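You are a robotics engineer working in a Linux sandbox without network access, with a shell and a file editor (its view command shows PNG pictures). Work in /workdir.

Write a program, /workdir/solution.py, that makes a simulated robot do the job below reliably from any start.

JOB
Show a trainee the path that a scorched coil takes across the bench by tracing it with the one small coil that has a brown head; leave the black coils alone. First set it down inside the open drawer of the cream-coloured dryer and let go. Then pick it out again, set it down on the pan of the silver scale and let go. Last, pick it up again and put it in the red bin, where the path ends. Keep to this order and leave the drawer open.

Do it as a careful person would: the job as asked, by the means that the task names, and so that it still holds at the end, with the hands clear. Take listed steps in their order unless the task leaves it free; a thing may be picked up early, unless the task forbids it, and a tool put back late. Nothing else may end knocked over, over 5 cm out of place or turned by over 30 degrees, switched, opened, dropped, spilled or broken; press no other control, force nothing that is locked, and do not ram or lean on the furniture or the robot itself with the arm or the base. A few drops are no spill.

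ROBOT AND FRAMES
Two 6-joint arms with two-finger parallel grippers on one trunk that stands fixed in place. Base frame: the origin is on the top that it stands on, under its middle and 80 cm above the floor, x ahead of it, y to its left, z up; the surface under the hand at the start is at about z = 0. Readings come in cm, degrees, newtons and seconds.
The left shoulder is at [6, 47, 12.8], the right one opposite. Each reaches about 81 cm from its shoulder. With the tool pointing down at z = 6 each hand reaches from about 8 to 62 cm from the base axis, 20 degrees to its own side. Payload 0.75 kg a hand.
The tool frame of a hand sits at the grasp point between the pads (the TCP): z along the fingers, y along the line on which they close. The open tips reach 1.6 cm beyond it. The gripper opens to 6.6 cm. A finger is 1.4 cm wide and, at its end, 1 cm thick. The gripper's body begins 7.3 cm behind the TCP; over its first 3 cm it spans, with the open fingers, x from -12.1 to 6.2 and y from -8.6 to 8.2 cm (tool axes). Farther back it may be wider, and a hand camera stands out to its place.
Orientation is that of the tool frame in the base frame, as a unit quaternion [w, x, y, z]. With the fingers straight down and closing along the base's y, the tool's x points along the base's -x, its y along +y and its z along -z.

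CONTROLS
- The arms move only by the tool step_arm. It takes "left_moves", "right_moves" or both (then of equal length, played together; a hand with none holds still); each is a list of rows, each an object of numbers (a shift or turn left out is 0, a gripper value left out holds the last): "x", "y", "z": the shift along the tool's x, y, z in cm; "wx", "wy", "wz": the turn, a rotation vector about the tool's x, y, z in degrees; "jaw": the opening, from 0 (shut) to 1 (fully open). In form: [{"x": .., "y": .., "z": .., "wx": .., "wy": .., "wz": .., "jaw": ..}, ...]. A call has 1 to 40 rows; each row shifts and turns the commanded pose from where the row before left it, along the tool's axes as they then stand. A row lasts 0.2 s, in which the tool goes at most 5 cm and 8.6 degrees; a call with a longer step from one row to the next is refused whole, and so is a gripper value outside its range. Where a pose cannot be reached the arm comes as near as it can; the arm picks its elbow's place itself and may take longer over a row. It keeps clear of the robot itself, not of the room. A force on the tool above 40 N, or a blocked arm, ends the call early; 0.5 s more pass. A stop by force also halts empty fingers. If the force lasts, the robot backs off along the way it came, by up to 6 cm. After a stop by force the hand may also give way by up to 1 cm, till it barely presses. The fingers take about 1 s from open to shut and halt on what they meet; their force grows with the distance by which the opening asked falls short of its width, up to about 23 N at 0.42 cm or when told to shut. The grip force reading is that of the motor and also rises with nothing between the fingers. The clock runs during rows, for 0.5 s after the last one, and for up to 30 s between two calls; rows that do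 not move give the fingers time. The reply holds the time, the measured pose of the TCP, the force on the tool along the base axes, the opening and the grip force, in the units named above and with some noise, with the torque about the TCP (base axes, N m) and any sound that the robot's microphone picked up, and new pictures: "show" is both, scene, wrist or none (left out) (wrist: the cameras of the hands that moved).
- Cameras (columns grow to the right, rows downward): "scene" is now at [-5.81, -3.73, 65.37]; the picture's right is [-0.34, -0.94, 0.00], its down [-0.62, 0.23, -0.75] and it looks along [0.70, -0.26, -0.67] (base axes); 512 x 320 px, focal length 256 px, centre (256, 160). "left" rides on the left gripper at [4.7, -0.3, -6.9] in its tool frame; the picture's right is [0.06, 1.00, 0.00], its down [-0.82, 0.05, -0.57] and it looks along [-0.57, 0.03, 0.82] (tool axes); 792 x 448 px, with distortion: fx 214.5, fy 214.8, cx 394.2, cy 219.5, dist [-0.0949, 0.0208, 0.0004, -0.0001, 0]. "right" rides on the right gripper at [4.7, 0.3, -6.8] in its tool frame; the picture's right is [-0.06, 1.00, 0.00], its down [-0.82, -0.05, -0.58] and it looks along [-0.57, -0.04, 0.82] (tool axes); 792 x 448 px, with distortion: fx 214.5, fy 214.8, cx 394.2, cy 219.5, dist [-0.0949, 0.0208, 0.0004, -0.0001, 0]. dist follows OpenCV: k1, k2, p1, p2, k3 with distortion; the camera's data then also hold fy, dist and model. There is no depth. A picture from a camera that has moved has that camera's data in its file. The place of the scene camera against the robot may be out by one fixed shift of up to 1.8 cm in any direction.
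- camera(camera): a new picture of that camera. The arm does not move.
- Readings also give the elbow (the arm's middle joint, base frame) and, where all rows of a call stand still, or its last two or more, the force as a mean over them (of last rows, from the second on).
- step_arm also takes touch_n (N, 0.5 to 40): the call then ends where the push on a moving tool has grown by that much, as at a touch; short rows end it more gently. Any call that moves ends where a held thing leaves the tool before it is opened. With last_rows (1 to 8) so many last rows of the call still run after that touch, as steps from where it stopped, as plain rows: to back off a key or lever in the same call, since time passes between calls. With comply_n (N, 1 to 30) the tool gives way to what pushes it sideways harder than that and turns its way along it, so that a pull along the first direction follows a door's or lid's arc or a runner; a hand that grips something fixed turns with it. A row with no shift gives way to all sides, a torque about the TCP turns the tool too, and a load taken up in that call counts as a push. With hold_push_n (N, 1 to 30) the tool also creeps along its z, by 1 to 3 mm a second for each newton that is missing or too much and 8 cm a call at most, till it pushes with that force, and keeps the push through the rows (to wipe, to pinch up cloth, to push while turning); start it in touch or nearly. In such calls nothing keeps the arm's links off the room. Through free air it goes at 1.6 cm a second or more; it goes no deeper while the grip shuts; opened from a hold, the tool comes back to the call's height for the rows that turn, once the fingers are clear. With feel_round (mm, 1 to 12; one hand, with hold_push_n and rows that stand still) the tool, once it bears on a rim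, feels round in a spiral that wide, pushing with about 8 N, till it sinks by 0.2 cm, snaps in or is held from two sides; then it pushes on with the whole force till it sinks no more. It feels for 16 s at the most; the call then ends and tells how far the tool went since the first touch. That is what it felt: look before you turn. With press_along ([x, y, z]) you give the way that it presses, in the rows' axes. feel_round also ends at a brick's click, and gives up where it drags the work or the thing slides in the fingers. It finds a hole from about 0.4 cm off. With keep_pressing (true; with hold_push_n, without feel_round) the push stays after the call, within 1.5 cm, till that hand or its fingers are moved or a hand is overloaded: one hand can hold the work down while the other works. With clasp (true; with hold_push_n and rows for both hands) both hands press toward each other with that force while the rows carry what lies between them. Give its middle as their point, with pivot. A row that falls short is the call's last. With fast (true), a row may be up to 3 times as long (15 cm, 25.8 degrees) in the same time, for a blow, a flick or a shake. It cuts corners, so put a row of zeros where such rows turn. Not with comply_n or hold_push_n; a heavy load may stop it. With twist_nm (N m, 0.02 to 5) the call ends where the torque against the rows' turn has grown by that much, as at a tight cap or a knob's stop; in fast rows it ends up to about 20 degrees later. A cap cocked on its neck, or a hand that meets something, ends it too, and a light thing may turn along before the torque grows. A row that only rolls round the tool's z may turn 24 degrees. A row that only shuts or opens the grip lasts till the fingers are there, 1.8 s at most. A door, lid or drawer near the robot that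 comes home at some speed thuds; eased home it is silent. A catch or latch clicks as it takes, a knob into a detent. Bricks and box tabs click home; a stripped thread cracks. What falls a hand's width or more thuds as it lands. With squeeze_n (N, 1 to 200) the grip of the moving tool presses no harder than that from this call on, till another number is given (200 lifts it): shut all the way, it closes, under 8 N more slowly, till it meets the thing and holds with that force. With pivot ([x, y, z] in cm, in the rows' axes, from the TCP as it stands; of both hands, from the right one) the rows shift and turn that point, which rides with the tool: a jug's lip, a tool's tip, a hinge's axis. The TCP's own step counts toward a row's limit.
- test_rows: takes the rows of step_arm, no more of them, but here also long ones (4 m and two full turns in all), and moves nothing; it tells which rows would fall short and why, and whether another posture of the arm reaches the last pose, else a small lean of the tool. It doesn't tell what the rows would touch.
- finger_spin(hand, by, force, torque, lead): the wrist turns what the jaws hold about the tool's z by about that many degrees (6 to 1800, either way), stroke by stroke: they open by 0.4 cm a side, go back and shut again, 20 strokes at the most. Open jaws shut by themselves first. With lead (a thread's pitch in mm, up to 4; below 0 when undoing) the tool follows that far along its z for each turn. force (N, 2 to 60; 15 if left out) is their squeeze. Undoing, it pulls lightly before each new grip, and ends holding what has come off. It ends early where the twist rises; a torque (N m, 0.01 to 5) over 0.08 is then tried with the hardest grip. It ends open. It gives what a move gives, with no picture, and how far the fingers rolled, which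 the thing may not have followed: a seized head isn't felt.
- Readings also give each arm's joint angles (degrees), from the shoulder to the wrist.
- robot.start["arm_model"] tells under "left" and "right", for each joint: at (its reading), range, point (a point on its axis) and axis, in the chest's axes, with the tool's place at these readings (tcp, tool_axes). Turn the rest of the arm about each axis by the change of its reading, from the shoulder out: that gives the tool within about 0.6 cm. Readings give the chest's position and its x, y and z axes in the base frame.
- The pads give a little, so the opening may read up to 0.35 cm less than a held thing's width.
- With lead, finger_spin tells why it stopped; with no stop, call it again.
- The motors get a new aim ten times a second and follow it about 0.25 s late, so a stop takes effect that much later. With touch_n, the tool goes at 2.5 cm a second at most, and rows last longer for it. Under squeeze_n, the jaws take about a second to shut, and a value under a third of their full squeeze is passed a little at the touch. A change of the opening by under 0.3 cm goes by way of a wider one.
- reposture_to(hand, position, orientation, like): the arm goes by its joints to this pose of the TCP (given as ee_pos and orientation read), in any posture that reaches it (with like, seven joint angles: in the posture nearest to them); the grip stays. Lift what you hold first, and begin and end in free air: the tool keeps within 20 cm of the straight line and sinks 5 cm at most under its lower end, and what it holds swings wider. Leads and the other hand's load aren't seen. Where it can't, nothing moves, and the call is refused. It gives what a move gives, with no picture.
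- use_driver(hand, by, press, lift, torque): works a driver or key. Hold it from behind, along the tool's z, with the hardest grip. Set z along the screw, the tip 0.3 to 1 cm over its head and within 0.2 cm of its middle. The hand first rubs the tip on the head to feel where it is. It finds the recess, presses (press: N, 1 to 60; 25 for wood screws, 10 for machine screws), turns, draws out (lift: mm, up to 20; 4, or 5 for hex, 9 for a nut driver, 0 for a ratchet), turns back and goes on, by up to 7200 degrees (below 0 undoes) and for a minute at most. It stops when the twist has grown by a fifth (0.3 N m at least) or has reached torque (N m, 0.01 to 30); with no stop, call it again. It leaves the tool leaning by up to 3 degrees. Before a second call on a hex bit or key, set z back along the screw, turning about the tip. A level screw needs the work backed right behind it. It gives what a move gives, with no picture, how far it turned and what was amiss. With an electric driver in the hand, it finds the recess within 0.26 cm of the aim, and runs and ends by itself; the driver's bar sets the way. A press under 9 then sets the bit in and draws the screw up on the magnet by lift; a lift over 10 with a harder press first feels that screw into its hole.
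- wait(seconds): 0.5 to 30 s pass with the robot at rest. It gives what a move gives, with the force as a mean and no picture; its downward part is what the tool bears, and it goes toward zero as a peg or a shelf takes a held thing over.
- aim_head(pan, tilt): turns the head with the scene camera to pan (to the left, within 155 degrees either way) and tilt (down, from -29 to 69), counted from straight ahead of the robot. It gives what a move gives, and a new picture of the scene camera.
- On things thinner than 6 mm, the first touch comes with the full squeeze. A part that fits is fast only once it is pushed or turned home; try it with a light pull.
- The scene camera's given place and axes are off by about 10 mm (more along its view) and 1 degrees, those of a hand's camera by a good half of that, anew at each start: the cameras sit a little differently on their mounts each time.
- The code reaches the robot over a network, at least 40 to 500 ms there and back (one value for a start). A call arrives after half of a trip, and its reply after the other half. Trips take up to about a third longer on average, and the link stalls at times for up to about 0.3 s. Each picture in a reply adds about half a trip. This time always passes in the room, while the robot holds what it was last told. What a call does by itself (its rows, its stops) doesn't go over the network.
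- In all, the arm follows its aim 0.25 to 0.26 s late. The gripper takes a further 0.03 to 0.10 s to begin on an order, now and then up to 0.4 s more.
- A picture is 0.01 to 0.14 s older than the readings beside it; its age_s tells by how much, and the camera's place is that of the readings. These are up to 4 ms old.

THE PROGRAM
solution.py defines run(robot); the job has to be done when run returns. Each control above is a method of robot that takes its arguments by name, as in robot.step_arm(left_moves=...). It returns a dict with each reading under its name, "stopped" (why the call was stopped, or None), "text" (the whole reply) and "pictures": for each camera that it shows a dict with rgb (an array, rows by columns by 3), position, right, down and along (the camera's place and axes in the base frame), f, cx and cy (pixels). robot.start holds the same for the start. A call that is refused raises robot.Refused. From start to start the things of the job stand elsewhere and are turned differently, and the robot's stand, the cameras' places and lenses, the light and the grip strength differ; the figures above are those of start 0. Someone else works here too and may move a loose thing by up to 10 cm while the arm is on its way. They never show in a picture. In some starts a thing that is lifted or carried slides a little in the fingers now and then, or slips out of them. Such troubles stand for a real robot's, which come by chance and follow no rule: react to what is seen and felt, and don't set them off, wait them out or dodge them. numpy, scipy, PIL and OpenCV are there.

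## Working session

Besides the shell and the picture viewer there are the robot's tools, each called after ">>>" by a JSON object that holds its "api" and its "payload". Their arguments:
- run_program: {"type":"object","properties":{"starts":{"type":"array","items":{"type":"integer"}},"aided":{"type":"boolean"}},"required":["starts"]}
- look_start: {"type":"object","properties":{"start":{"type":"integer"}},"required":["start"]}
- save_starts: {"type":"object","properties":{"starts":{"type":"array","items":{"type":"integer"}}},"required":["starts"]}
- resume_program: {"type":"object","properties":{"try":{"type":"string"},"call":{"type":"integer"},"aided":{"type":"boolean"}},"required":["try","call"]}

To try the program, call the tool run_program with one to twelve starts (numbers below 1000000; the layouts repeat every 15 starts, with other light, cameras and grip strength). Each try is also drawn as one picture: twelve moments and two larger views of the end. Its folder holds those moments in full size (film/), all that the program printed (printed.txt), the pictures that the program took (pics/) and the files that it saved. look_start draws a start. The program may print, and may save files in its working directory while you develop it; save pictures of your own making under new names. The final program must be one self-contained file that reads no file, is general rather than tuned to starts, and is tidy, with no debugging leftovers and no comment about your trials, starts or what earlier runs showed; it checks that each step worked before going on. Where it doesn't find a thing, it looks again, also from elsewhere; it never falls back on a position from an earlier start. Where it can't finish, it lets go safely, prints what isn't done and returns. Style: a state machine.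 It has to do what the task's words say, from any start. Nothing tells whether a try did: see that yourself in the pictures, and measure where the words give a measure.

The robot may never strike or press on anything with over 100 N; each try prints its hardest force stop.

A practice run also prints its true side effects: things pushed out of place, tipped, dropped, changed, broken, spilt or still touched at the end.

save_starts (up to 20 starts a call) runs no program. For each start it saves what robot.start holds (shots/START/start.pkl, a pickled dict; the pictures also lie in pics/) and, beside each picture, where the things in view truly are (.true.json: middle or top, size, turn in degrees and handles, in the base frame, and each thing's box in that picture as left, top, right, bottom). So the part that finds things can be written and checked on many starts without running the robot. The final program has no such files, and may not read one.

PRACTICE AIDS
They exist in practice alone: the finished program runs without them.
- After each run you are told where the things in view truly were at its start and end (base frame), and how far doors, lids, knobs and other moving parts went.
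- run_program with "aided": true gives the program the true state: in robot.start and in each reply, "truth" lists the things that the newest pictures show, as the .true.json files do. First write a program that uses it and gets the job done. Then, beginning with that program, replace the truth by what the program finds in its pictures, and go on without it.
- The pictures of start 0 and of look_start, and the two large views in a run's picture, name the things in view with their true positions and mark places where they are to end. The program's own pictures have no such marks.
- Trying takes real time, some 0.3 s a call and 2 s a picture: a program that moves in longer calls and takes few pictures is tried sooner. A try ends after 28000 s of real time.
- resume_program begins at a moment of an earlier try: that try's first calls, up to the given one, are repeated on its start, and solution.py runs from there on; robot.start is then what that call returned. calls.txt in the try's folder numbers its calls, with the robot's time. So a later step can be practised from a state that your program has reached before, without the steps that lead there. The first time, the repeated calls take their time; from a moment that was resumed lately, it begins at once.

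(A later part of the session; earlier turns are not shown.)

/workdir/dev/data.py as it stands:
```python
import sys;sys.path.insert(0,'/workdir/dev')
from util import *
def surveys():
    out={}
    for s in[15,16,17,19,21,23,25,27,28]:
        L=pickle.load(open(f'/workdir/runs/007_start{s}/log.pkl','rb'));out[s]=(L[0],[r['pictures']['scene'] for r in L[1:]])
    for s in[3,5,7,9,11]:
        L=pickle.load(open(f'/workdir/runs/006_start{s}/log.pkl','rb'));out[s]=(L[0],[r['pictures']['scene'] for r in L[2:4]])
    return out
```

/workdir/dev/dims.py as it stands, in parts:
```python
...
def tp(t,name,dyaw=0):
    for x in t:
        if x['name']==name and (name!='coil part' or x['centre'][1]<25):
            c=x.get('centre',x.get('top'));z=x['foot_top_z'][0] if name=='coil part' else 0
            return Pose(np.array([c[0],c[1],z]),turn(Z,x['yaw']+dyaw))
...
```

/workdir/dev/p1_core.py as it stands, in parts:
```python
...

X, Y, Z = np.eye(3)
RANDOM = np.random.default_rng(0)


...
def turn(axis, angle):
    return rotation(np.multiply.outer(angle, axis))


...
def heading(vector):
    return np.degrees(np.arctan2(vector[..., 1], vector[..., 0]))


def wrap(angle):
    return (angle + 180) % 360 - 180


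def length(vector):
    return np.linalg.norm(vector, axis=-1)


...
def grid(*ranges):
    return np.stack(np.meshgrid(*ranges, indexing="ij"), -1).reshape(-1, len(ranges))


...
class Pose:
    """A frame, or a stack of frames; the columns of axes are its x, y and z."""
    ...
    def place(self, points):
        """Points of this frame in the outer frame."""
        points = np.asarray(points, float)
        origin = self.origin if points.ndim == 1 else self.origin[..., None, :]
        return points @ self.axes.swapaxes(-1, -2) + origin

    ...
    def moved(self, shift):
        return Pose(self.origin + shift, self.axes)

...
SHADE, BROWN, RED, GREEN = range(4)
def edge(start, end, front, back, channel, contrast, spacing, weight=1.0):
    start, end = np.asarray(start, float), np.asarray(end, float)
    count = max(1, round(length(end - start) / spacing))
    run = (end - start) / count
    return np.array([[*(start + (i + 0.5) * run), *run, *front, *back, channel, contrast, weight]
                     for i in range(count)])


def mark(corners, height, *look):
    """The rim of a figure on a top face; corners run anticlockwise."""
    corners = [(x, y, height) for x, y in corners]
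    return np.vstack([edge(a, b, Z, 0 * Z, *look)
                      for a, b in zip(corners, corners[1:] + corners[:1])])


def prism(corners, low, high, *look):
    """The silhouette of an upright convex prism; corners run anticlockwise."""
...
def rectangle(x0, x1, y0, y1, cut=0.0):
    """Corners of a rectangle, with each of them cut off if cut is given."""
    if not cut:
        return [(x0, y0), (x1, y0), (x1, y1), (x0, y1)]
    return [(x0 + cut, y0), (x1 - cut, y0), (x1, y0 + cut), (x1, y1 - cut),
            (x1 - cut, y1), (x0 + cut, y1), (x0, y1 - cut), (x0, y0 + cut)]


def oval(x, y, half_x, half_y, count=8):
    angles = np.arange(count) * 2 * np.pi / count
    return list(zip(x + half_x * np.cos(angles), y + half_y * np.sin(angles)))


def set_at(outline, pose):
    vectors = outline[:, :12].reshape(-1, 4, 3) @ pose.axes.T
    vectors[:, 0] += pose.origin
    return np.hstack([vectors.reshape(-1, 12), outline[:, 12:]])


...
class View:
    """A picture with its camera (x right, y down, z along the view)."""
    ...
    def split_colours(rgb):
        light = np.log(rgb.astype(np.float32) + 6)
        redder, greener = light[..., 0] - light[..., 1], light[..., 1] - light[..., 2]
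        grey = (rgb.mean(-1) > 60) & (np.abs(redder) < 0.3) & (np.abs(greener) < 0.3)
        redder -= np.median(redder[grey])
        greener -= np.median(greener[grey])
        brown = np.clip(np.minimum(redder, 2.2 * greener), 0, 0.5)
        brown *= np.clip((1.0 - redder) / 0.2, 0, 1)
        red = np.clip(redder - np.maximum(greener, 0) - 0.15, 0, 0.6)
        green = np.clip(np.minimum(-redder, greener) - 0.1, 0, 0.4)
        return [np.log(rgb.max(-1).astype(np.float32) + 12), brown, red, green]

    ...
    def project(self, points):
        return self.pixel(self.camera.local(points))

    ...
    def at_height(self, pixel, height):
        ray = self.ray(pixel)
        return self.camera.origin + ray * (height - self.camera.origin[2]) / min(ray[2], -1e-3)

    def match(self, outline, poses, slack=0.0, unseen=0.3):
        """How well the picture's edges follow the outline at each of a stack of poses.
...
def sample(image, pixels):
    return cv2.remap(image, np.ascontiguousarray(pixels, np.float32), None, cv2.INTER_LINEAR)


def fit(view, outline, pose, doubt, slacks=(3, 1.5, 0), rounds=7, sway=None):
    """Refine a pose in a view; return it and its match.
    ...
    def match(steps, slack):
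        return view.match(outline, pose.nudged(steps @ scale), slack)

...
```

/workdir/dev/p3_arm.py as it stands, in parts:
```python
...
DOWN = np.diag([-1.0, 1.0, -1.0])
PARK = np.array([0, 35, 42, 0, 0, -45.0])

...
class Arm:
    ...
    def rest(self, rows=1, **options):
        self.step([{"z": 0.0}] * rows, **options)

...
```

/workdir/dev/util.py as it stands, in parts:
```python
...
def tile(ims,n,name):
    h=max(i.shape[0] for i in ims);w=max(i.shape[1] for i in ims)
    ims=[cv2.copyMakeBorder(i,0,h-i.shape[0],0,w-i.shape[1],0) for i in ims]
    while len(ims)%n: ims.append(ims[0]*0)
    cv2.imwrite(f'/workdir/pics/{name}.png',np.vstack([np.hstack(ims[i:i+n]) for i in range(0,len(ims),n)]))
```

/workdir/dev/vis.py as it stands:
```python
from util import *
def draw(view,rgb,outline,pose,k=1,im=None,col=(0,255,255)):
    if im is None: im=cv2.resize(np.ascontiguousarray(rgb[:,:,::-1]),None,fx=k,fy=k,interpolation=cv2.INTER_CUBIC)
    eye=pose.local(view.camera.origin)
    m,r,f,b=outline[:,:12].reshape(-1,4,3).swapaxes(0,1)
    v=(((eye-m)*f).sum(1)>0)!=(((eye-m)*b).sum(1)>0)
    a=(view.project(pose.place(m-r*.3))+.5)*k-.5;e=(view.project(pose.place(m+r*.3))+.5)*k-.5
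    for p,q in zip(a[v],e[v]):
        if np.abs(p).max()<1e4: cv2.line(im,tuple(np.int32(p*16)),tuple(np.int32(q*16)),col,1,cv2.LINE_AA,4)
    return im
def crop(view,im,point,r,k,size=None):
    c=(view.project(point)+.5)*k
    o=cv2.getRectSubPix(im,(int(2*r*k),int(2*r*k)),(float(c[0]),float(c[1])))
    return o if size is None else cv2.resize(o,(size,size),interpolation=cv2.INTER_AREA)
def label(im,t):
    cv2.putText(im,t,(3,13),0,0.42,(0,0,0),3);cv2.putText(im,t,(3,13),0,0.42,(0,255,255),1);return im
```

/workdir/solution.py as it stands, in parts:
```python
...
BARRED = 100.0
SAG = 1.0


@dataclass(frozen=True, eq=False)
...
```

View /workdir/pics/m1.png

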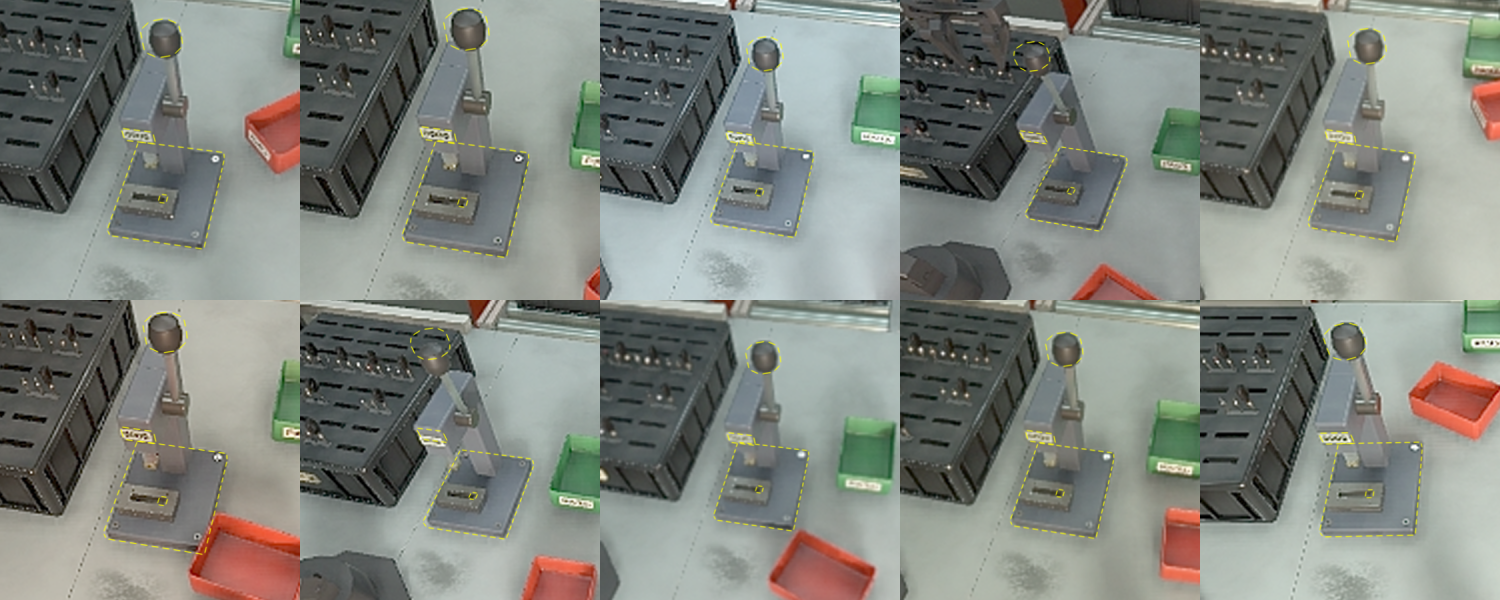

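```bash
cd /workdir && cat > dev/p2_things.py <<'E'


# ---------------------------------------------------------------- the things

@dataclass(frozen=True, eq=False)
class Kind:
    """A thing's shape in its own frame, which lies on the bench.

    Boxes are (x0, x1, y0, y1, z0, z1). A floor is a box's top on which the coil can
    rest. The spot by which the thing is first noticed is (point, radius, channel, sign).
    """
    name: str
    boxes: list
    floors: tuple = ()
    outline: np.ndarray = None
    spot: tuple = None
    least_match: float = 0.35


def front_mark(x, corners, *look):
    """The rim of a figure on an upright face that looks along -x."""
    return set_at(mark(corners, 0, *look), Pose(x * X, np.array([-Y, Z, -X]).T))


def dryer_kind():
    floor, body = (-8.4, 8.4, -10, 10, 0, 3), (8.4, 30, -12.3, 12.3, 0, 14)
    walls = [(-8.4, 8.4, y - 0.4, y + 0.4, 0, 5.7) for y in (-10.2, 10.2)]
    front, handle = (-9.5, -8.35, -12, 12, 0, 9.15), (-13.35, -9.5, -4.6, 4.6, 6, 7.3)
    controls = (11, 15, -10, 10.5, 14, 17.2)
    outline = np.vstack([
        mark(rectangle(*body[:4]), 14, SHADE, 0, 2),
        *[mark(oval(13, y, 1.95, 1.95, 6), 14.3, SHADE, -1, 2, 1.5) for y in (0, 8.5)],
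        mark(oval(13, -8.5, 1.2, 1.2, 6), 14.6, GREEN, 1, 2, 1.5),
        front_mark(8.35, rectangle(-5.05, 5.05, 10.9, 13.05), SHADE, -1, 2, 1.5),
        mark(rectangle(*front[:4]), 9.15, SHADE, 0, 2, 0.6),
        mark(rectangle(-13.35, -12.45, -4.5, 4.5), 6.75, SHADE, -1, 2, 1.5),
        *[edge((-8.4, y, 5.7), (8.4, y, 5.7), Z, 0 * Z, SHADE, 0, 2) for y in (-10, 10)]])
    return Kind("dryer's drawer", [floor, body, *walls, front, handle, controls], (floor, body),
                outline, ((13, 0, 14.8), 1.8, SHADE, -1), 0.33)


def scale_kind():
    plate = (-12.7, 9.1, -8.4, 8.4, 0, 1.8)
    outline = np.vstack([mark(rectangle(*plate[:4], 1.2), 1.8, SHADE, 0, 1.5),
                         mark(rectangle(-11.5, -9.3, -3, 3), 1.8, SHADE, 0, 1.5, 0.7),
                         mark(oval(-10.4, -5.5, 1.05, 1.05, 6), 2, SHADE, -1, 1.5, 3)])
    return Kind("scale", [plate], (plate,), outline, ((-10.4, -5.5, 2), 1.0, SHADE, -1))


def bin_kind(name, channel):
    floor = (-4.6, 4.6, -6.6, 6.6, 0, 0.4)
    walls = [(x - 0.2, x + 0.2, -7, 7, 0, 5) for x in (-4.8, 4.8)]
    walls += [(-5, 5, y - 0.2, y + 0.2, 0, 5) for y in (-6.8, 6.8)]
    outline = prism(rectangle(-5, 5, -7, 7, 0.3), 0, 5, channel, 1, 1.5)
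    return Kind(name, [floor, *walls], (floor,), outline, ((0, 0, 2.8), 6, channel, 1))


def press_kind():
    base, tower = (-5.7, 10.7, -7.1, 7.1, 0, 1.8), (-3, 10, -6.5, 4.5, 0, 35.5)
    outline = np.vstack([prism(rectangle(*base[:4]), 0, 1.8, SHADE, -1, 1.5),
                         front_mark(-1.8, rectangle(-1.9, 1.9, 18.8, 21), SHADE, 1, 1.5),
                         prism(oval(0, -4.4, 2, 2), 32.8, 34.2, SHADE, -1, 1.5, 0.4)])
    return Kind("press", [base, tower], (), outline, ((-1.8, 0, 19.9), 1.2, SHADE, 1))


DRYER, SCALE, RED_BIN = dryer_kind(), scale_kind(), bin_kind("red bin", RED)
OBSTACLES = (bin_kind("green bin", GREEN), press_kind())
ROBOT = Kind("robot", [(-5.5, 5.5, -5.5, 5.5, 0, 3), (-3, 3, -3, 3, 0, 70)])
E
cat > dev/p4_find.py <<'E'


# ---------------------------------------------------------------- finding things

WORK_AREA = (-10, 78, -80, 45)


def spots(view, height, radius, channel, sign, count):
    """The strongest light or dark spots of a radius on a level plane, strongest first."""
    pitch = max(radius / 4, 0.25)
    xs, ys = np.arange(*WORK_AREA[:2], pitch), np.arange(*WORK_AREA[2:], pitch)
    points = grid(xs, ys, [height]).reshape(len(xs), len(ys), 3)
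    image = view.channels[channel]
    image = sign * sample(np.exp(image) if channel == SHADE else image, view.project(points))
    inner, outer = (cv2.GaussianBlur(image, (0, 0), share * radius / pitch) for share in (0.6, 1.2))
    contrast = (inner - outer) * sample(view.clear, view.project(points))
    peaks = (contrast == cv2.dilate(contrast, np.ones((7, 7)))) & (contrast > 0.005)
    return points[peaks][np.argsort(-contrast[peaks])[:count]]


def best_fit(view, outline, poses, slack, doubt, tries=3):
    """Refine the most promising distinct poses of a stack; return the best and its match."""
    promise = np.concatenate([view.match(outline, poses[i:i + 2000], slack)
                              for i in range(0, len(poses.origin), 2000)])
    fits = []
    for _ in range(tries):
        pose = poses[np.argmax(promise)]
        fits.append(fit(view, outline, pose, doubt, (slack, slack / 2.5, 0)))
        alike = (poses.axes * pose.axes).sum((1, 2)) > 2.8
        promise[alike & (length(poses.origin - pose.origin) < 3)] = -1
    return max(fits, key=lambda found: found[1])


def search(view, kind):
    """Look for a thing anywhere in a view; return its likeliest pose and match."""
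    point, *look = kind.spot
    places = spots(view, point[2], *look, count=60)
    if not len(places):
        return None, 0.0
    axes = np.tile(turn(Z, np.arange(0, 360, 5.0)), (len(places), 1, 1))
    poses = Pose(np.repeat(places, 72, 0) - axes @ point, axes)
    return best_fit(view, kind.outline, poses, 3, (1, 1, 0.4, 0.1, 0.1, 4))
E
python - <<'E'
s=open('/workdir/dev/p1_core.py').read()
s=s.replace("X, Y, Z = np.eye(3)\n","X, Y, Z = np.eye(3)\nFLAT = X + Y\n")
open('/workdir/dev/p1_core.py','w').write(s)
s=open('/workdir/dev/p3_arm.py').read()
s=s.replace("PARK = np","SAG = 1.0\nBARRED = 100.0\nPARK = np")
open('/workdir/dev/p3_arm.py','w').write(s)
E
cat > mk.sh <<'E'
#!/bin/bash
cd /workdir/dev && cat p1_core.py p2_things.py p3_arm.py p4_find.py $( [ -f p5_job.py ] && echo p5_job.py) > all.py
E
chmod +x mk.sh; ./mk.sh
cat > t9.py <<'E'
import sys,time;sys.path.insert(0,'dev')
from data import *
from dims import tp
from all import *
for s,(S,P) in surveys().items():
    D=tp(S['truth'],'dryer drawer tray',90)
    T=[D,tp(S['truth'],'parts scale pan',90),tp(S['truth'],'reject bin'),None,D.moved([-6.1,67.4,0])]
    for n,p in enumerate(P[:2]):
        v=View(p);line=f'{s:2d}/{n}';t0=time.time()
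        for k,t in zip((DRYER,SCALE,RED_BIN,*OBSTACLES),T):
            po,m=search(v,k)
            if po is None: line+=' | none';continue
            e=po.origin-(t.origin if t else 0);a=wrap(heading(po.axes[:,0])-(heading(t.axes[:,0]) if t else 0))
            if 'bin' in k.name: a=(a+90)%180-90
            line+=f' | {m:.2f} {e[0]:5.1f}{e[1]:5.1f}{e[2]:5.1f}{a:4.0f}'
        print(line,f'{time.time()-t0:.1f}')
E
python t9.py
```

```text
15/0 | 0.43   0.5  2.6 -0.1   1 | 0.44 -19.4-22.2 -0.7 180 | 0.75   1.4  1.4 -1.2   1 | 0.59  75.4  1.3 -1.0  89 | 0.53   1.9  1.0 -1.3   0 4.7
15/1 | 0.43   1.0  3.1 -1.1  -2 | 0.55 -19.1-21.7 -1.1  90 | 0.76   0.7  2.4 -1.0   0 | 0.60  75.1  2.3 -1.4  89 | 0.35  37.3-74.1 -1.4 179 5.7
16/0 | 0.46  -0.1  0.5 -0.3  -0 | 0.40   6.4-24.2 -0.7-180 | 0.78   0.2  0.2 -0.6  -0 | 0.71  47.8  0.2 -1.9 -90 | 0.26  37.9-84.0  0.2-180 4.6
16/1 | 0.41  -0.1  1.2 -0.5   1 | 0.61  -0.2  1.0 -0.3  -1 | 0.79   0.1  0.8 -0.6  -0 | 0.68  47.4  0.6 -1.6 -90 | 0.35  36.4-73.0 -0.6 180 4.3
17/0 | 0.45  -2.6  0.9 -0.5  -0 | 0.55  -1.4-23.5  0.2  91 | 0.74  -1.0 -0.2 -0.9  -0 | 0.66  51.0 -1.1 -2.5  89 | 0.19 -24.4-65.2 -0.9  39 4.7
17/1 | 0.47  -0.8  0.1 -0.8  -0 | 0.40  20.2-29.8  0.1  -5 | 0.74  -0.3  0.2 -0.9  -1 | 0.67  51.8 -0.6 -2.3  90 | 0.35   8.3-72.5  0.6  -3 5.1
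19/0 | 0.48  -0.2  2.3  0.4  -2 | 0.66   0.9  1.1 -0.5  -1 | 0.76   1.2  1.0 -0.2   0 | 0.66  48.5 16.6 -1.6 -89 | 0.56   1.8  1.1 -0.6   0 4.4
19/1 | 0.44  -0.4  2.9 -0.3  -2 | 0.52   7.5-21.3 -0.6  89 | 0.73   0.7  1.6 -0.4   0 | 0.66  47.4 17.0 -1.7 -90 | 0.56   0.9  1.2 -0.3  -1 4.0
21/0 | 0.47   1.5 -0.5 -0.4   1 | 0.46 -15.9-25.2  0.1  93 | 0.67   0.7 -0.2 -0.6   0 | 0.44  73.7  0.2 -2.7 -89 | 0.61   0.7 -0.6 -0.4  -0 6.7
21/1 | 0.42   1.4 -0.2  0.1   1 | 0.47   7.8-31.5  0.0   1 | 0.65   0.7 -0.1 -0.4  -0 | 0.42  72.6  0.1 -2.0 -88 | 0.44  16.4-74.9  0.6-179 5.7
23/0 | 0.43   1.3  1.8  0.4   2 | 0.49   3.7-23.5 -0.2  90 | 0.78   1.2  1.6 -0.6   1 | 0.70  54.1  1.8 -1.4 -90 | 0.51   1.6  1.4 -0.9  -0 5.1
23/1 | 0.41   0.9  2.2  0.3  -3 | 0.58   1.0  2.0  0.0  -0 | 0.76   0.9  1.8 -0.5   2 | 0.69  53.8  2.0 -1.2 -89 | 0.36  37.8-76.0 -0.8  92 4.1
25/0 | 0.47   0.9  1.8 -0.1  -1 | 0.60   0.7  1.3 -0.2   1 | 0.79   1.0  1.2 -0.6   0 | 0.68  40.1 16.6 -1.2 -90 | 0.51   1.5  1.1 -0.4  -0 4.6
25/1 | 0.41   0.2  2.9 -0.6  -1 | 0.45  36.9-23.7  0.3  -1 | 0.78   0.3  2.2 -0.4   0 | 0.67  39.2 17.5 -1.4 -90 | 0.51   0.5  1.9 -0.4   0 5.7
27/0 | 0.42  -0.5 -0.9  1.4   2 | 0.47  37.5-33.5 -0.3   1 | 0.76  -0.7 -0.9 -0.3   1 | 0.60  41.0 -0.7 -1.7 -90 | 0.55  -0.4 -1.2 -0.5  -1 6.0
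27/1 | 0.45   0.5 -1.8  0.6   1 | 0.48  37.3-34.4  0.8  -1 | 0.74  -0.1 -0.8 -0.3   1 | 0.64  40.8 -0.7 -0.9 -89 | 0.46   0.2 -0.8 -0.2   2 5.8
28/0 | 0.47   0.1  0.3  0.1   1 | 0.44  32.2-30.8 -0.4  -0 | 0.78  -0.3  0.8  0.0   0 | 0.61  45.6  0.9 -1.2 -90 | 0.58   0.2  0.8 -0.0  -0 5.9
28/1 | 0.48  -0.4  0.6  0.0   0 | 0.47  30.9-31.6 -0.2   1 | 0.76  -0.7  0.6  0.1   0 | 0.58  45.2  0.7 -1.3 -89 | 0.43  10.0-74.5  0.9  90 5.5
 3/0 | 0.45  -1.8 -0.3  0.2  -1 | 0.45 -19.4-29.8 -0.1-179 | 0.79  -1.7  0.2 -0.2   0 | 0.58  72.6  0.3 -3.1 -90 | 0.57  -1.4  0.1  0.2  -1 4.4
 3/1 | 0.45  -1.2 -1.9  0.1   0 | 0.48   3.7-31.4  1.2  -2 | 0.78  -1.6 -0.5 -0.1   1 | 0.61  72.2 -0.5 -2.3 -89 | 0.36  14.7-77.1  0.0 177 5.3
 5/0 | 0.44  -3.2 -0.1 -0.4  -1 | 0.41  -5.7-34.3 -0.5 177 | 0.74  -2.6 -0.8 -0.1  -0 | 0.67  53.2  3.7 -1.7 -90 | 0.43   7.5-75.5 -0.1  88 5.6
 5/1 | 0.48  -2.3 -1.5 -0.4   0 | 0.39  -9.5 54.6 -0.4 -96 | 0.73  -2.0 -1.3 -0.4  -0 | 0.68  53.8  3.0 -1.9  89 | 0.47  11.4-74.1  1.5-180 5.8
 7/0 | 0.38  -0.9  0.1  1.3   1 | 0.43  -1.9-37.8  0.2-179 | 0.78  -0.4  1.0  0.6  -0 | 0.54  57.4  9.3 -1.5  90 | 0.55  -0.1  1.1  0.6  -1 5.9
 7/1 | 0.36  -2.6  1.0  0.7-179 | 0.56  -0.6 -0.6  1.1  -0 | 0.73  -0.4 -0.3  0.5  -0 | 0.50  57.8  7.9 -1.7  90 | 0.27  16.1-78.2 -0.2 177 5.6
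 9/0 | 0.38   0.1 -2.4 -0.1   1 | 0.36 -20.3-26.4 -0.1 178 | 0.71  -1.0 -0.5  0.0   1 | 0.38  75.1 -0.3 -1.5 -90 | 0.56  -1.2 -0.9  0.4   1 3.8
 9/1 | 0.42   0.4 -3.4  0.6   1 | 0.47   5.4-36.4 -0.2   0 | 0.69   0.1 -1.5 -0.5   2 | 0.37  74.8 -1.3 -0.7 -89 | 0.54  -0.8 -1.9  0.6   2 4.7
11/0 | 0.44   0.1  0.0  0.2   1 | 0.54  -0.4  0.7 -0.3   2 | 0.75  -0.2  0.8 -0.4   0 | 0.46  63.4 -4.1 -1.8 -90 | 0.34  38.1-15.8 -0.5 180 4.3
11/1 | 0.44   0.1 -0.7 -0.0   2 | 0.49  -8.1-25.9 -0.3  92 | 0.73  -0.8  0.3 -0.5   1 | 0.46  62.4 -4.8 -1.3 -88 | 0.33  32.1-16.3 -0.3  -1 4.0
```

```bash
cd /workdir && cat > t10.py <<'E'
import sys,time;sys.path.insert(0,'dev')
from data import *
from dims import tp
from vis import *
from all import *
ims=[]
for s,(S,P) in surveys().items():
    D=tp(S['truth'],'dryer drawer tray',90)
    for n,p in enumerate(P[:2]):
        v=View(p);line=f'{s:2d}/{n}'
        for k,t in ((DRYER,D),(SCALE,tp(S['truth'],'parts scale pan',90)),(OBSTACLES[1],D.moved([-6.1,67.4,0]))):
            G=grid(np.arange(-4,4.1,.5),np.arange(-4,4.1,.5),[0]);po,m=best_fit(v,k.outline,Pose(t.origin+G,np.tile(t.axes,(len(G),1,1))),2,(1,1,.4,.1,.1,1),1)
            pt,*look=k.spot;sp=spots(v,pt[2],*look,count=2000)
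            q=v.at_height(v.project(po.place(pt)),pt[2]);d=length(sp-q);i=d.argmin()
            line+=f' | {m:.2f} rank {i:3d} d {d[i]:.1f}'
            if k is SCALE and n==0: ims.append(label(crop(v,draw(v,p['rgb'],k.outline[:1],po,4),po.origin,48,4,300),f'{s} {m:.2f}'))
        print(line)
tile(ims,5,'m1')
E
python t10.py
```

```text
15/0 | 0.43 rank   0 d 0.7 | 0.56 rank  78 d 0.4 | 0.52 rank  56 d 1.0
15/1 | 0.42 rank   0 d 0.8 | 0.49 rank  47 d 0.7 | 0.53 rank  99 d 0.6
16/0 | 0.42 rank   0 d 0.6 | 0.57 rank  71 d 0.6 | 0.58 rank  60 d 0.9
16/1 | 0.43 rank   0 d 0.7 | 0.59 rank  47 d 0.7 | 0.57 rank  93 d 0.8
17/0 | 0.45 rank   0 d 0.7 | 0.59 rank  83 d 0.4 | 0.50 rank  64 d 1.4
17/1 | 0.42 rank   0 d 1.0 | 0.51 rank 100 d 0.6 | 0.50 rank  93 d 0.9
19/0 | 0.49 rank   0 d 0.4 | 0.67 rank  32 d 0.3 | 0.57 rank  26 d 0.5
19/1 | 0.46 rank   0 d 0.4 | 0.56 rank  72 d 0.4 | 0.56 rank  27 d 0.6
21/0 | 0.47 rank   0 d 0.9 | 0.54 rank  65 d 0.1 | 0.61 rank  43 d 1.3
21/1 | 0.47 rank   0 d 0.6 | 0.51 rank  77 d 0.4 | 0.59 rank  62 d 0.5
23/0 | 0.47 rank   0 d 0.7 | 0.61 rank  63 d 0.4 | 0.50 rank  55 d 0.9
23/1 | 0.42 rank   0 d 0.2 | 0.57 rank  36 d 0.5 | 0.52 rank  84 d 0.7
25/0 | 0.47 rank   0 d 0.7 | 0.60 rank  54 d 0.4 | 0.51 rank   3 d 0.9
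25/1 | 0.48 rank   0 d 0.2 | 0.53 rank  94 d 0.5 | 0.50 rank  20 d 0.3
27/0 | 0.45 rank   0 d 0.4 | 0.48 rank 136 d 0.8 | 0.55 rank  39 d 1.3
27/1 | 0.40 rank   0 d 0.8 | 0.46 rank 101 d 1.0 | 0.51 rank  59 d 0.5
28/0 | 0.47 rank   0 d 0.8 | 0.54 rank 108 d 0.5 | 0.58 rank  37 d 1.2
28/1 | 0.49 rank   0 d 0.7 | 0.49 rank 108 d 0.7 | 0.56 rank  66 d 0.5
 3/0 | 0.44 rank   0 d 1.0 | 0.57 rank 150 d 0.3 | 0.56 rank  49 d 1.0
 3/1 | 0.51 rank   0 d 0.8 | 0.54 rank  85 d 0.3 | 0.56 rank 111 d 0.7
 5/0 | 0.43 rank   0 d 0.4 | 0.58 rank 111 d 0.5 | 0.57 rank  94 d 0.4
 5/1 | 0.47 rank   0 d 0.8 | 0.58 rank  60 d 0.2 | 0.59 rank  83 d 0.5
 7/0 | 0.43 rank   0 d 0.9 | 0.54 rank  68 d 0.3 | 0.57 rank  45 d 1.3
 7/1 | 0.45 rank   0 d 0.4 | 0.56 rank  39 d 0.5 | 0.57 rank  77 d 0.4
 9/0 | 0.44 rank   0 d 0.4 | 0.51 rank  89 d 0.1 | 0.57 rank  43 d 1.4
 9/1 | 0.46 rank   0 d 0.6 | 0.42 rank 142 d 0.7 | 0.55 rank  56 d 0.4
11/0 | 0.43 rank   0 d 0.5 | 0.56 rank  59 d 0.3 | 0.55 rank 123 d 0.7
11/1 | 0.44 rank   0 d 0.7 | 0.58 rank  70 d 0.4 | 0.59 rank 135 d 1.0
```

View /workdir/pics/m1.png

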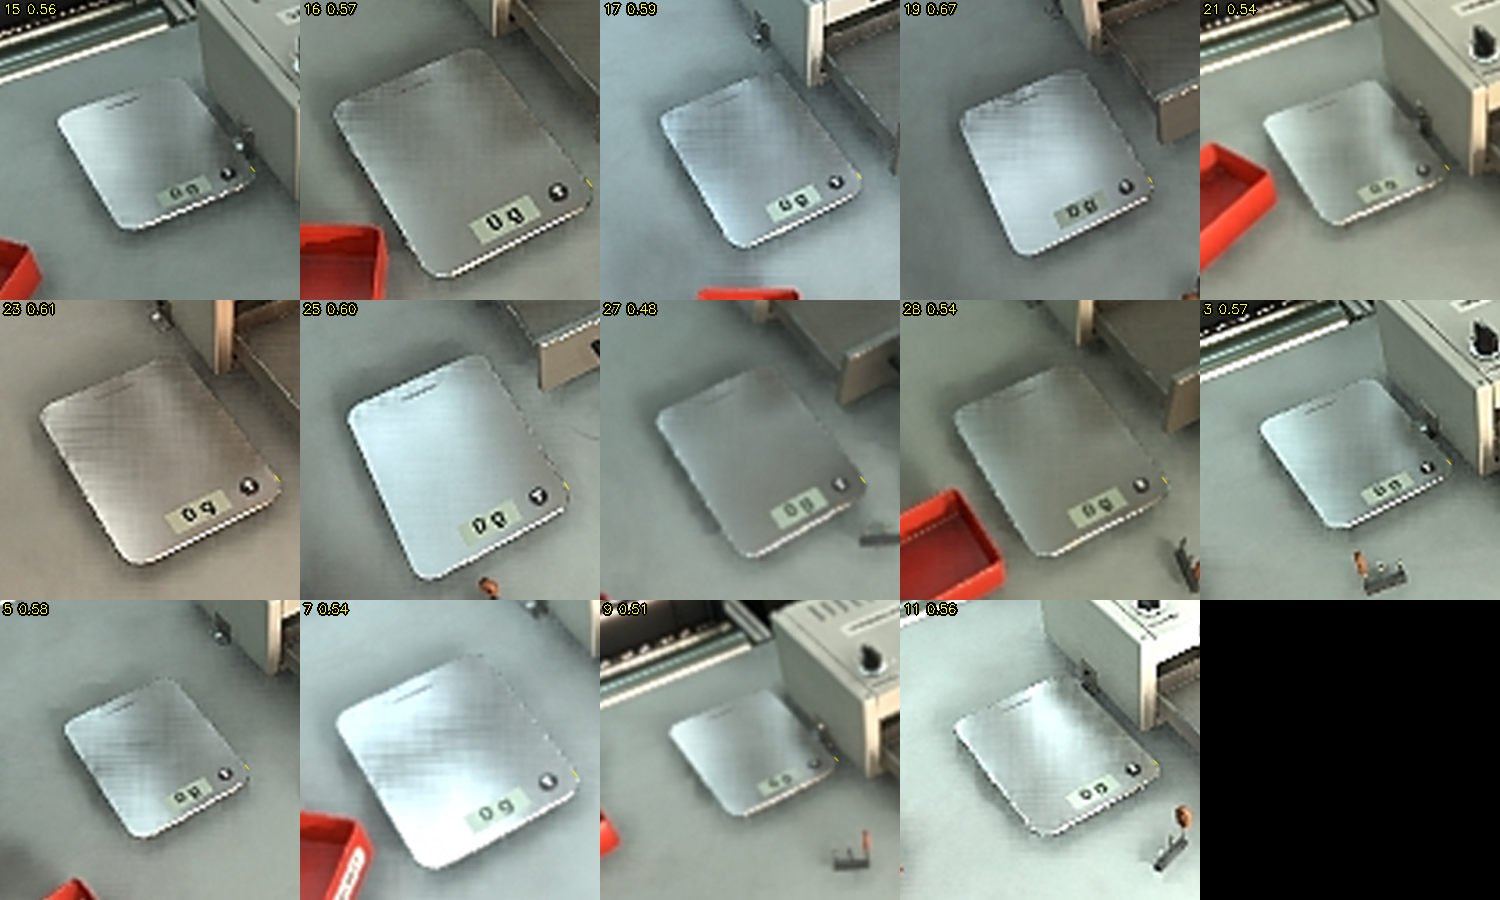

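```bash
cd /workdir && python - <<'E'
def sub(f,a,b):
    s=open(f).read();assert a in s,(f,a);open(f,'w').write(s.replace(a,b))
sub('dev/p1_core.py',"green = np.clip(np.minimum(-redder, greener) - 0.1, 0, 0.4)","green = np.clip(np.minimum(greener - redder, 0.1 - 2 * redder), -0.15, 0.7)")
sub('dev/p2_things.py',"mark(rectangle(-11.5, -9.3, -3, 3), 1.8, SHADE, 0, 1.5, 0.7)","mark(rectangle(-11.5, -9.3, -3, 3), 1.8, GREEN, 1, 1.5, 1.5)")
sub('dev/p2_things.py',"((-10.4, -5.5, 2), 1.0, SHADE, -1)","((-10.4, 0, 1.8), 3, GREEN, 1)")
sub('dev/p2_things.py',"((-1.8, 0, 19.9), 1.2, SHADE, 1)","((-1.8, 0, 19.9), 2.2, SHADE, 1)")
sub('dev/p2_things.py',"((13, 0, 14.8), 1.8, SHADE, -1)","((13, 0, 14.8), 2.4, SHADE, -1)")
sub('dev/p2_things.py',"((0, 0, 2.8), 6, channel, 1)","((0, 0, 2.8), 9, channel, 1)")
s=open('dev/p4_find.py').read()
a=s.index('    pitch = max');b=s.index('def best_fit')
s=s[:a]+'''    pitch = radius / 6
    xs, ys = np.arange(*WORK_AREA[:2], pitch), np.arange(*WORK_AREA[2:], pitch)
    points = grid(xs, ys, [height]).reshape(len(xs), len(ys), 3)
    pixels = view.project(points)
    level = cv2.GaussianBlur(sign * sample(view.channels[channel], pixels), (0, 0), 2.5)
    rim = cv2.circle(np.zeros((21, 21), np.uint8), (10, 10), 9, 1)
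    contrast = (level - cv2.dilate(level, rim)) * sample(view.clear, pixels)
    peaks = (level == cv2.dilate(level, np.ones((5, 5)))) & (contrast > 0.01)
    return points[peaks][np.argsort(-contrast[peaks])[:count]]


'''+s[b:]
s=s.replace('count=60','count=30')
open('dev/p4_find.py','w').write(s)
E
./mk.sh; sed -i 's/d=length(sp-q);i=d.argmin()/d=length(np.vstack([sp,[[999]*3]])-q);i=d.argmin()/' t10.py; python t10.py; python t9.py
```

```text
15/0 | 0.44 rank   0 d 0.2 | 0.51 rank   1 d 0.3 | 0.52 rank  17 d 16.9
15/1 | 0.43 rank   0 d 0.7 | 0.51 rank   1 d 0.4 | 0.53 rank  23 d 0.9
16/0 | 0.43 rank   0 d 0.1 | 0.49 rank   2 d 0.5 | 0.58 rank  21 d 14.9
16/1 | 0.43 rank   1 d 0.7 | 0.49 rank   0 d 1.2 | 0.57 rank  20 d 10.5
17/0 | 0.46 rank   0 d 0.5 | 0.54 rank   2 d 0.3 | 0.50 rank  27 d 9.7
17/1 | 0.43 rank   1 d 0.7 | 0.47 rank   1 d 0.2 | 0.50 rank  39 d 5.2
19/0 | 0.50 rank   0 d 0.1 | 0.63 rank   3 d 0.3 | 0.57 rank   9 d 0.5
19/1 | 0.46 rank   0 d 0.7 | 0.54 rank   2 d 0.3 | 0.56 rank  14 d 0.3
21/0 | 0.47 rank   0 d 0.2 | 0.53 rank   2 d 1.0 | 0.61 rank   2 d 0.3
21/1 | 0.46 rank   1 d 0.5 | 0.51 rank   1 d 0.6 | 0.59 rank   4 d 0.5
23/0 | 0.48 rank   0 d 0.2 | 0.53 rank   3 d 0.7 | 0.50 rank  14 d 0.2
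23/1 | 0.42 rank   0 d 0.5 | 0.51 rank   2 d 0.9 | 0.52 rank  36 d 1.3
25/0 | 0.47 rank   0 d 0.1 | 0.58 rank   2 d 0.2 | 0.51 rank  18 d 16.1
25/1 | 0.48 rank   1 d 0.1 | 0.51 rank   2 d 0.2 | 0.50 rank  11 d 0.3
27/0 | 0.45 rank   0 d 0.2 | 0.44 rank   2 d 0.6 | 0.55 rank   5 d 0.1
27/1 | 0.44 rank   0 d 0.3 | 0.44 rank   1 d 0.6 | 0.51 rank   8 d 0.6
28/0 | 0.48 rank   0 d 0.2 | 0.49 rank   3 d 0.9 | 0.58 rank   2 d 0.1
28/1 | 0.49 rank   1 d 0.5 | 0.48 rank   2 d 0.4 | 0.56 rank   5 d 0.4
 3/0 | 0.44 rank   2 d 0.6 | 0.52 rank   2 d 0.4 | 0.56 rank   9 d 0.0
 3/1 | 0.45 rank   0 d 0.5 | 0.49 rank   3 d 0.5 | 0.56 rank  35 d 11.1
 5/0 | 0.43 rank   0 d 0.4 | 0.54 rank   2 d 0.5 | 0.57 rank  14 d 0.9
 5/1 | 0.48 rank   1 d 0.9 | 0.52 rank   1 d 0.5 | 0.59 rank  31 d 0.4
 7/0 | 0.42 rank   1 d 0.1 | 0.51 rank   2 d 0.9 | 0.57 rank   7 d 0.1
 7/1 | 0.44 rank   1 d 0.2 | 0.54 rank   1 d 0.5 | 0.57 rank  12 d 1.0
 9/0 | 0.45 rank   0 d 0.5 | 0.48 rank   3 d 0.9 | 0.57 rank   2 d 0.3
 9/1 | 0.45 rank   0 d 1.0 | 0.44 rank   2 d 0.7 | 0.55 rank   5 d 0.6
11/0 | 0.44 rank   1 d 0.8 | 0.49 rank   1 d 1.5 | 0.55 rank  24 d 1.0
11/1 | 0.44 rank   0 d 0.6 | 0.51 rank   2 d 1.4 | 0.59 rank  33 d 3.0
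15/0 | 0.44   0.8  2.8 -0.3  -1 | 0.48   0.3  1.7 -0.5   1 | 0.74   1.2  1.4 -0.9   1 | 0.63  75.7  1.5 -1.9  89 | 0.43  13.3-72.9 -1.0  88 5.0
15/1 | 0.43   1.0  3.0 -1.1  -1 | 0.51   0.2  2.9 -0.8   0 | 0.76   0.7  2.4 -1.0   0 | 0.67  75.1  2.5 -1.6 -90 | 0.57   1.2  1.8 -0.8  -0 3.9
16/0 | 0.47   0.0  0.4 -0.4   0 | 0.50  -0.2  0.4 -0.5   0 | 0.78   0.2  0.2 -0.6  -0 | 0.76  46.9  0.2 -0.8 -89 | 0.46  12.0-75.7 -0.9  90 5.7
16/1 | 0.41  -1.0  1.7  0.4  -4 | 0.33  25.3 70.2  1.7 174 | 0.79   0.1  0.8 -0.6  -0 | 0.76  46.6  0.8 -0.5 -89 | 0.37   2.8 22.3 -0.9   0 4.1
17/0 | 0.46  -2.7  1.1 -0.4  -1 | 0.55  -1.3 -0.4 -1.7  -2 | 0.74  -1.0 -0.2 -0.9  -0 | 0.75  49.9 -1.1 -1.2  90 | 0.36   9.7-75.1 -1.4  87 5.3
17/1 | 0.48  -0.8  0.1 -0.8  -0 | 0.47  -1.1  0.5 -0.5   1 | 0.74  -0.3  0.2 -0.9  -1 | 0.76  50.9 -0.6 -1.3  89 | 0.44  13.5-73.7  0.4 180 4.3
19/0 | 0.49   0.6  1.7 -0.2  -1 | 0.63   1.0  1.1 -0.6  -1 | 0.76   1.3  1.1 -0.5   1 | 0.78  47.9 16.2 -0.7 -90 | 0.58   1.8  0.9 -0.4  -0 5.8
19/1 | 0.42   0.5  2.5 -0.9  -1 | 0.54   0.4  1.9 -0.9  -1 | 0.73   0.7  1.6 -0.4   0 | 0.76  46.5 16.6 -0.6 -90 | 0.56   1.0  1.4 -0.6  -1 6.3
21/0 | 0.48   1.1 -0.1  0.0   1 | 0.53   0.0 -0.0 -0.1   1 | 0.67   0.7 -0.2 -0.6   0 | 0.51  73.8  0.0 -2.1  90 | 0.60   0.6 -0.7 -0.3   0 4.9
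21/1 | 0.50   1.5 -0.6 -0.2   1 | 0.51   0.3  0.1 -0.0   1 | 0.65   0.7 -0.1 -0.4  -0 | 0.42  75.2  0.1 -1.5 -86 | 0.56   0.4 -0.6 -0.1   2 4.7
23/0 | 0.44   1.2  1.8  0.5   2 | 0.54   1.1  1.7  0.0   1 | 0.78   1.2  1.6 -0.6   1 | 0.79  53.6  1.8 -0.8 -90 | 0.49   1.4  1.2 -0.6  -0 4.2
23/1 | 0.41   0.7  2.7  0.4  -3 | 0.52   0.5  2.0  0.2   0 | 0.76   0.9  1.8 -0.5   2 | 0.78  53.2  1.8 -0.7  90 | 0.38   8.2 23.9 -0.7-177 4.2
25/0 | 0.48   0.8  1.8  0.0  -1 | 0.58   0.7  1.4 -0.2   1 | 0.79   1.0  1.2 -0.6   0 | 0.78  39.7 16.4 -0.5 -90 | 0.41  16.1-70.9  0.6 179 4.3
25/1 | 0.42  -0.2  3.3 -0.2  -1 | 0.51   0.1  2.4 -0.5  -0 | 0.78   0.3  2.2 -0.4   0 | 0.77  38.6 17.4 -0.5 -90 | 0.51   0.5  1.9 -0.4  -0 4.9
27/0 | 0.45  -0.1 -1.1  1.0   1 | 0.43  -1.0 -0.9  0.7   0 | 0.76  -0.7 -0.9 -0.3   1 | 0.75  39.7 -0.9 -0.4 -89 | 0.54  -0.5 -1.2 -0.3  -1 4.6
27/1 | 0.45   0.5 -1.7  0.7   1 | 0.45  -0.4 -0.6  0.6   1 | 0.74  -0.1 -0.8 -0.3   1 | 0.73  40.7 -0.7 -0.6 -89 | 0.44   0.3 -0.6 -0.6  -0 4.0
28/0 | 0.48  -0.2  1.0  0.3  -1 | 0.49  -0.8  0.9  0.3   0 | 0.78  -0.3  0.8  0.0   0 | 0.72  44.9  0.8 -0.3 -89 | 0.58   0.0  0.7  0.2  -0 5.8
28/1 | 0.50  -0.4  0.3 -0.1   1 | 0.47  -0.9  0.7 -0.1   0 | 0.76  -0.7  0.6  0.1   0 | 0.71  44.2  0.7 -0.2 -90 | 0.56  -0.3  0.6  0.0   1 4.4
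 3/0 | 0.47  -1.6 -0.2  0.3  -1 | 0.52  -2.2 -0.1 -0.0   1 | 0.79  -1.7  0.2 -0.2   0 | 0.68  72.6  0.4 -3.3  90 | 0.56  -1.6  0.0  0.3  -0 4.8
 3/1 | 0.46  -1.2 -1.9  0.2   0 | 0.49  -1.7 -0.8 -0.0  -0 | 0.78  -1.6 -0.5 -0.1   1 | 0.70  72.4 -0.6 -2.5 -90 | 0.33  44.7-17.2  0.6   1 5.7
 5/0 | 0.44  -3.3 -0.1 -0.3  -1 | 0.55  -3.0 -0.8 -0.8  -1 | 0.74  -2.6 -0.8 -0.1  -0 | 0.77  52.3  3.6 -1.0  89 | 0.57  -1.9 -1.3 -0.8  -1 4.7
 5/1 | 0.49  -2.2 -1.3 -0.5  -0 | 0.53  -2.3 -1.3 -0.5  -1 | 0.73  -2.0 -1.3 -0.4  -0 | 0.77  52.8  3.1 -0.6  90 | 0.45   7.6-75.7  1.2  88 5.6
 7/0 | 0.37  -1.1  0.0  1.5   1 | 0.52  -0.8  0.7  0.7   0 | 0.78  -0.4  1.0  0.6  -0 | 0.61  56.7  9.2 -0.7  90 | 0.57  -0.3  1.0  1.0  -1 5.4
 7/1 | 0.39  26.9 92.0  0.1 180 | 0.53  -0.7 -0.6  1.2  -1 | 0.73  -0.4 -0.3  0.5  -0 | 0.50  59.0  8.0 -1.3  90 | 0.56  -0.3 -0.3  1.2  -1 5.2
 9/0 | 0.45  -0.9 -0.3  1.1  -3 | 0.47  -1.7 -0.9  0.5   1 | 0.71  -1.0 -0.5  0.0   1 | 0.45  76.0 -0.1 -1.8  90 | 0.56  -1.2 -0.9  0.5   0 5.6
 9/1 | 0.47   0.2 -2.8  0.9   2 | 0.44  -0.7 -1.8  0.7   2 | 0.69   0.1 -1.5 -0.5   2 | 0.47  76.3 -1.3 -1.1  89 | 0.54  -0.8 -1.8  0.6   1 5.0
11/0 | 0.46   0.2  0.0  0.1   1 | 0.49  -0.5  0.6 -0.1   1 | 0.75  -0.2  0.8 -0.4   0 | 0.53  62.4 -4.1 -0.7 -90 | 0.55  -0.4  0.4  0.1  -1 5.5
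11/1 | 0.44  -0.2 -0.5  0.4   2 | 0.51  -1.1  0.2  0.2   1 | 0.73  -0.8  0.3 -0.5   1 | 0.53  61.9 -4.8 -0.7 -88 | 0.48  11.1-77.6 -0.6  92 4.8
```

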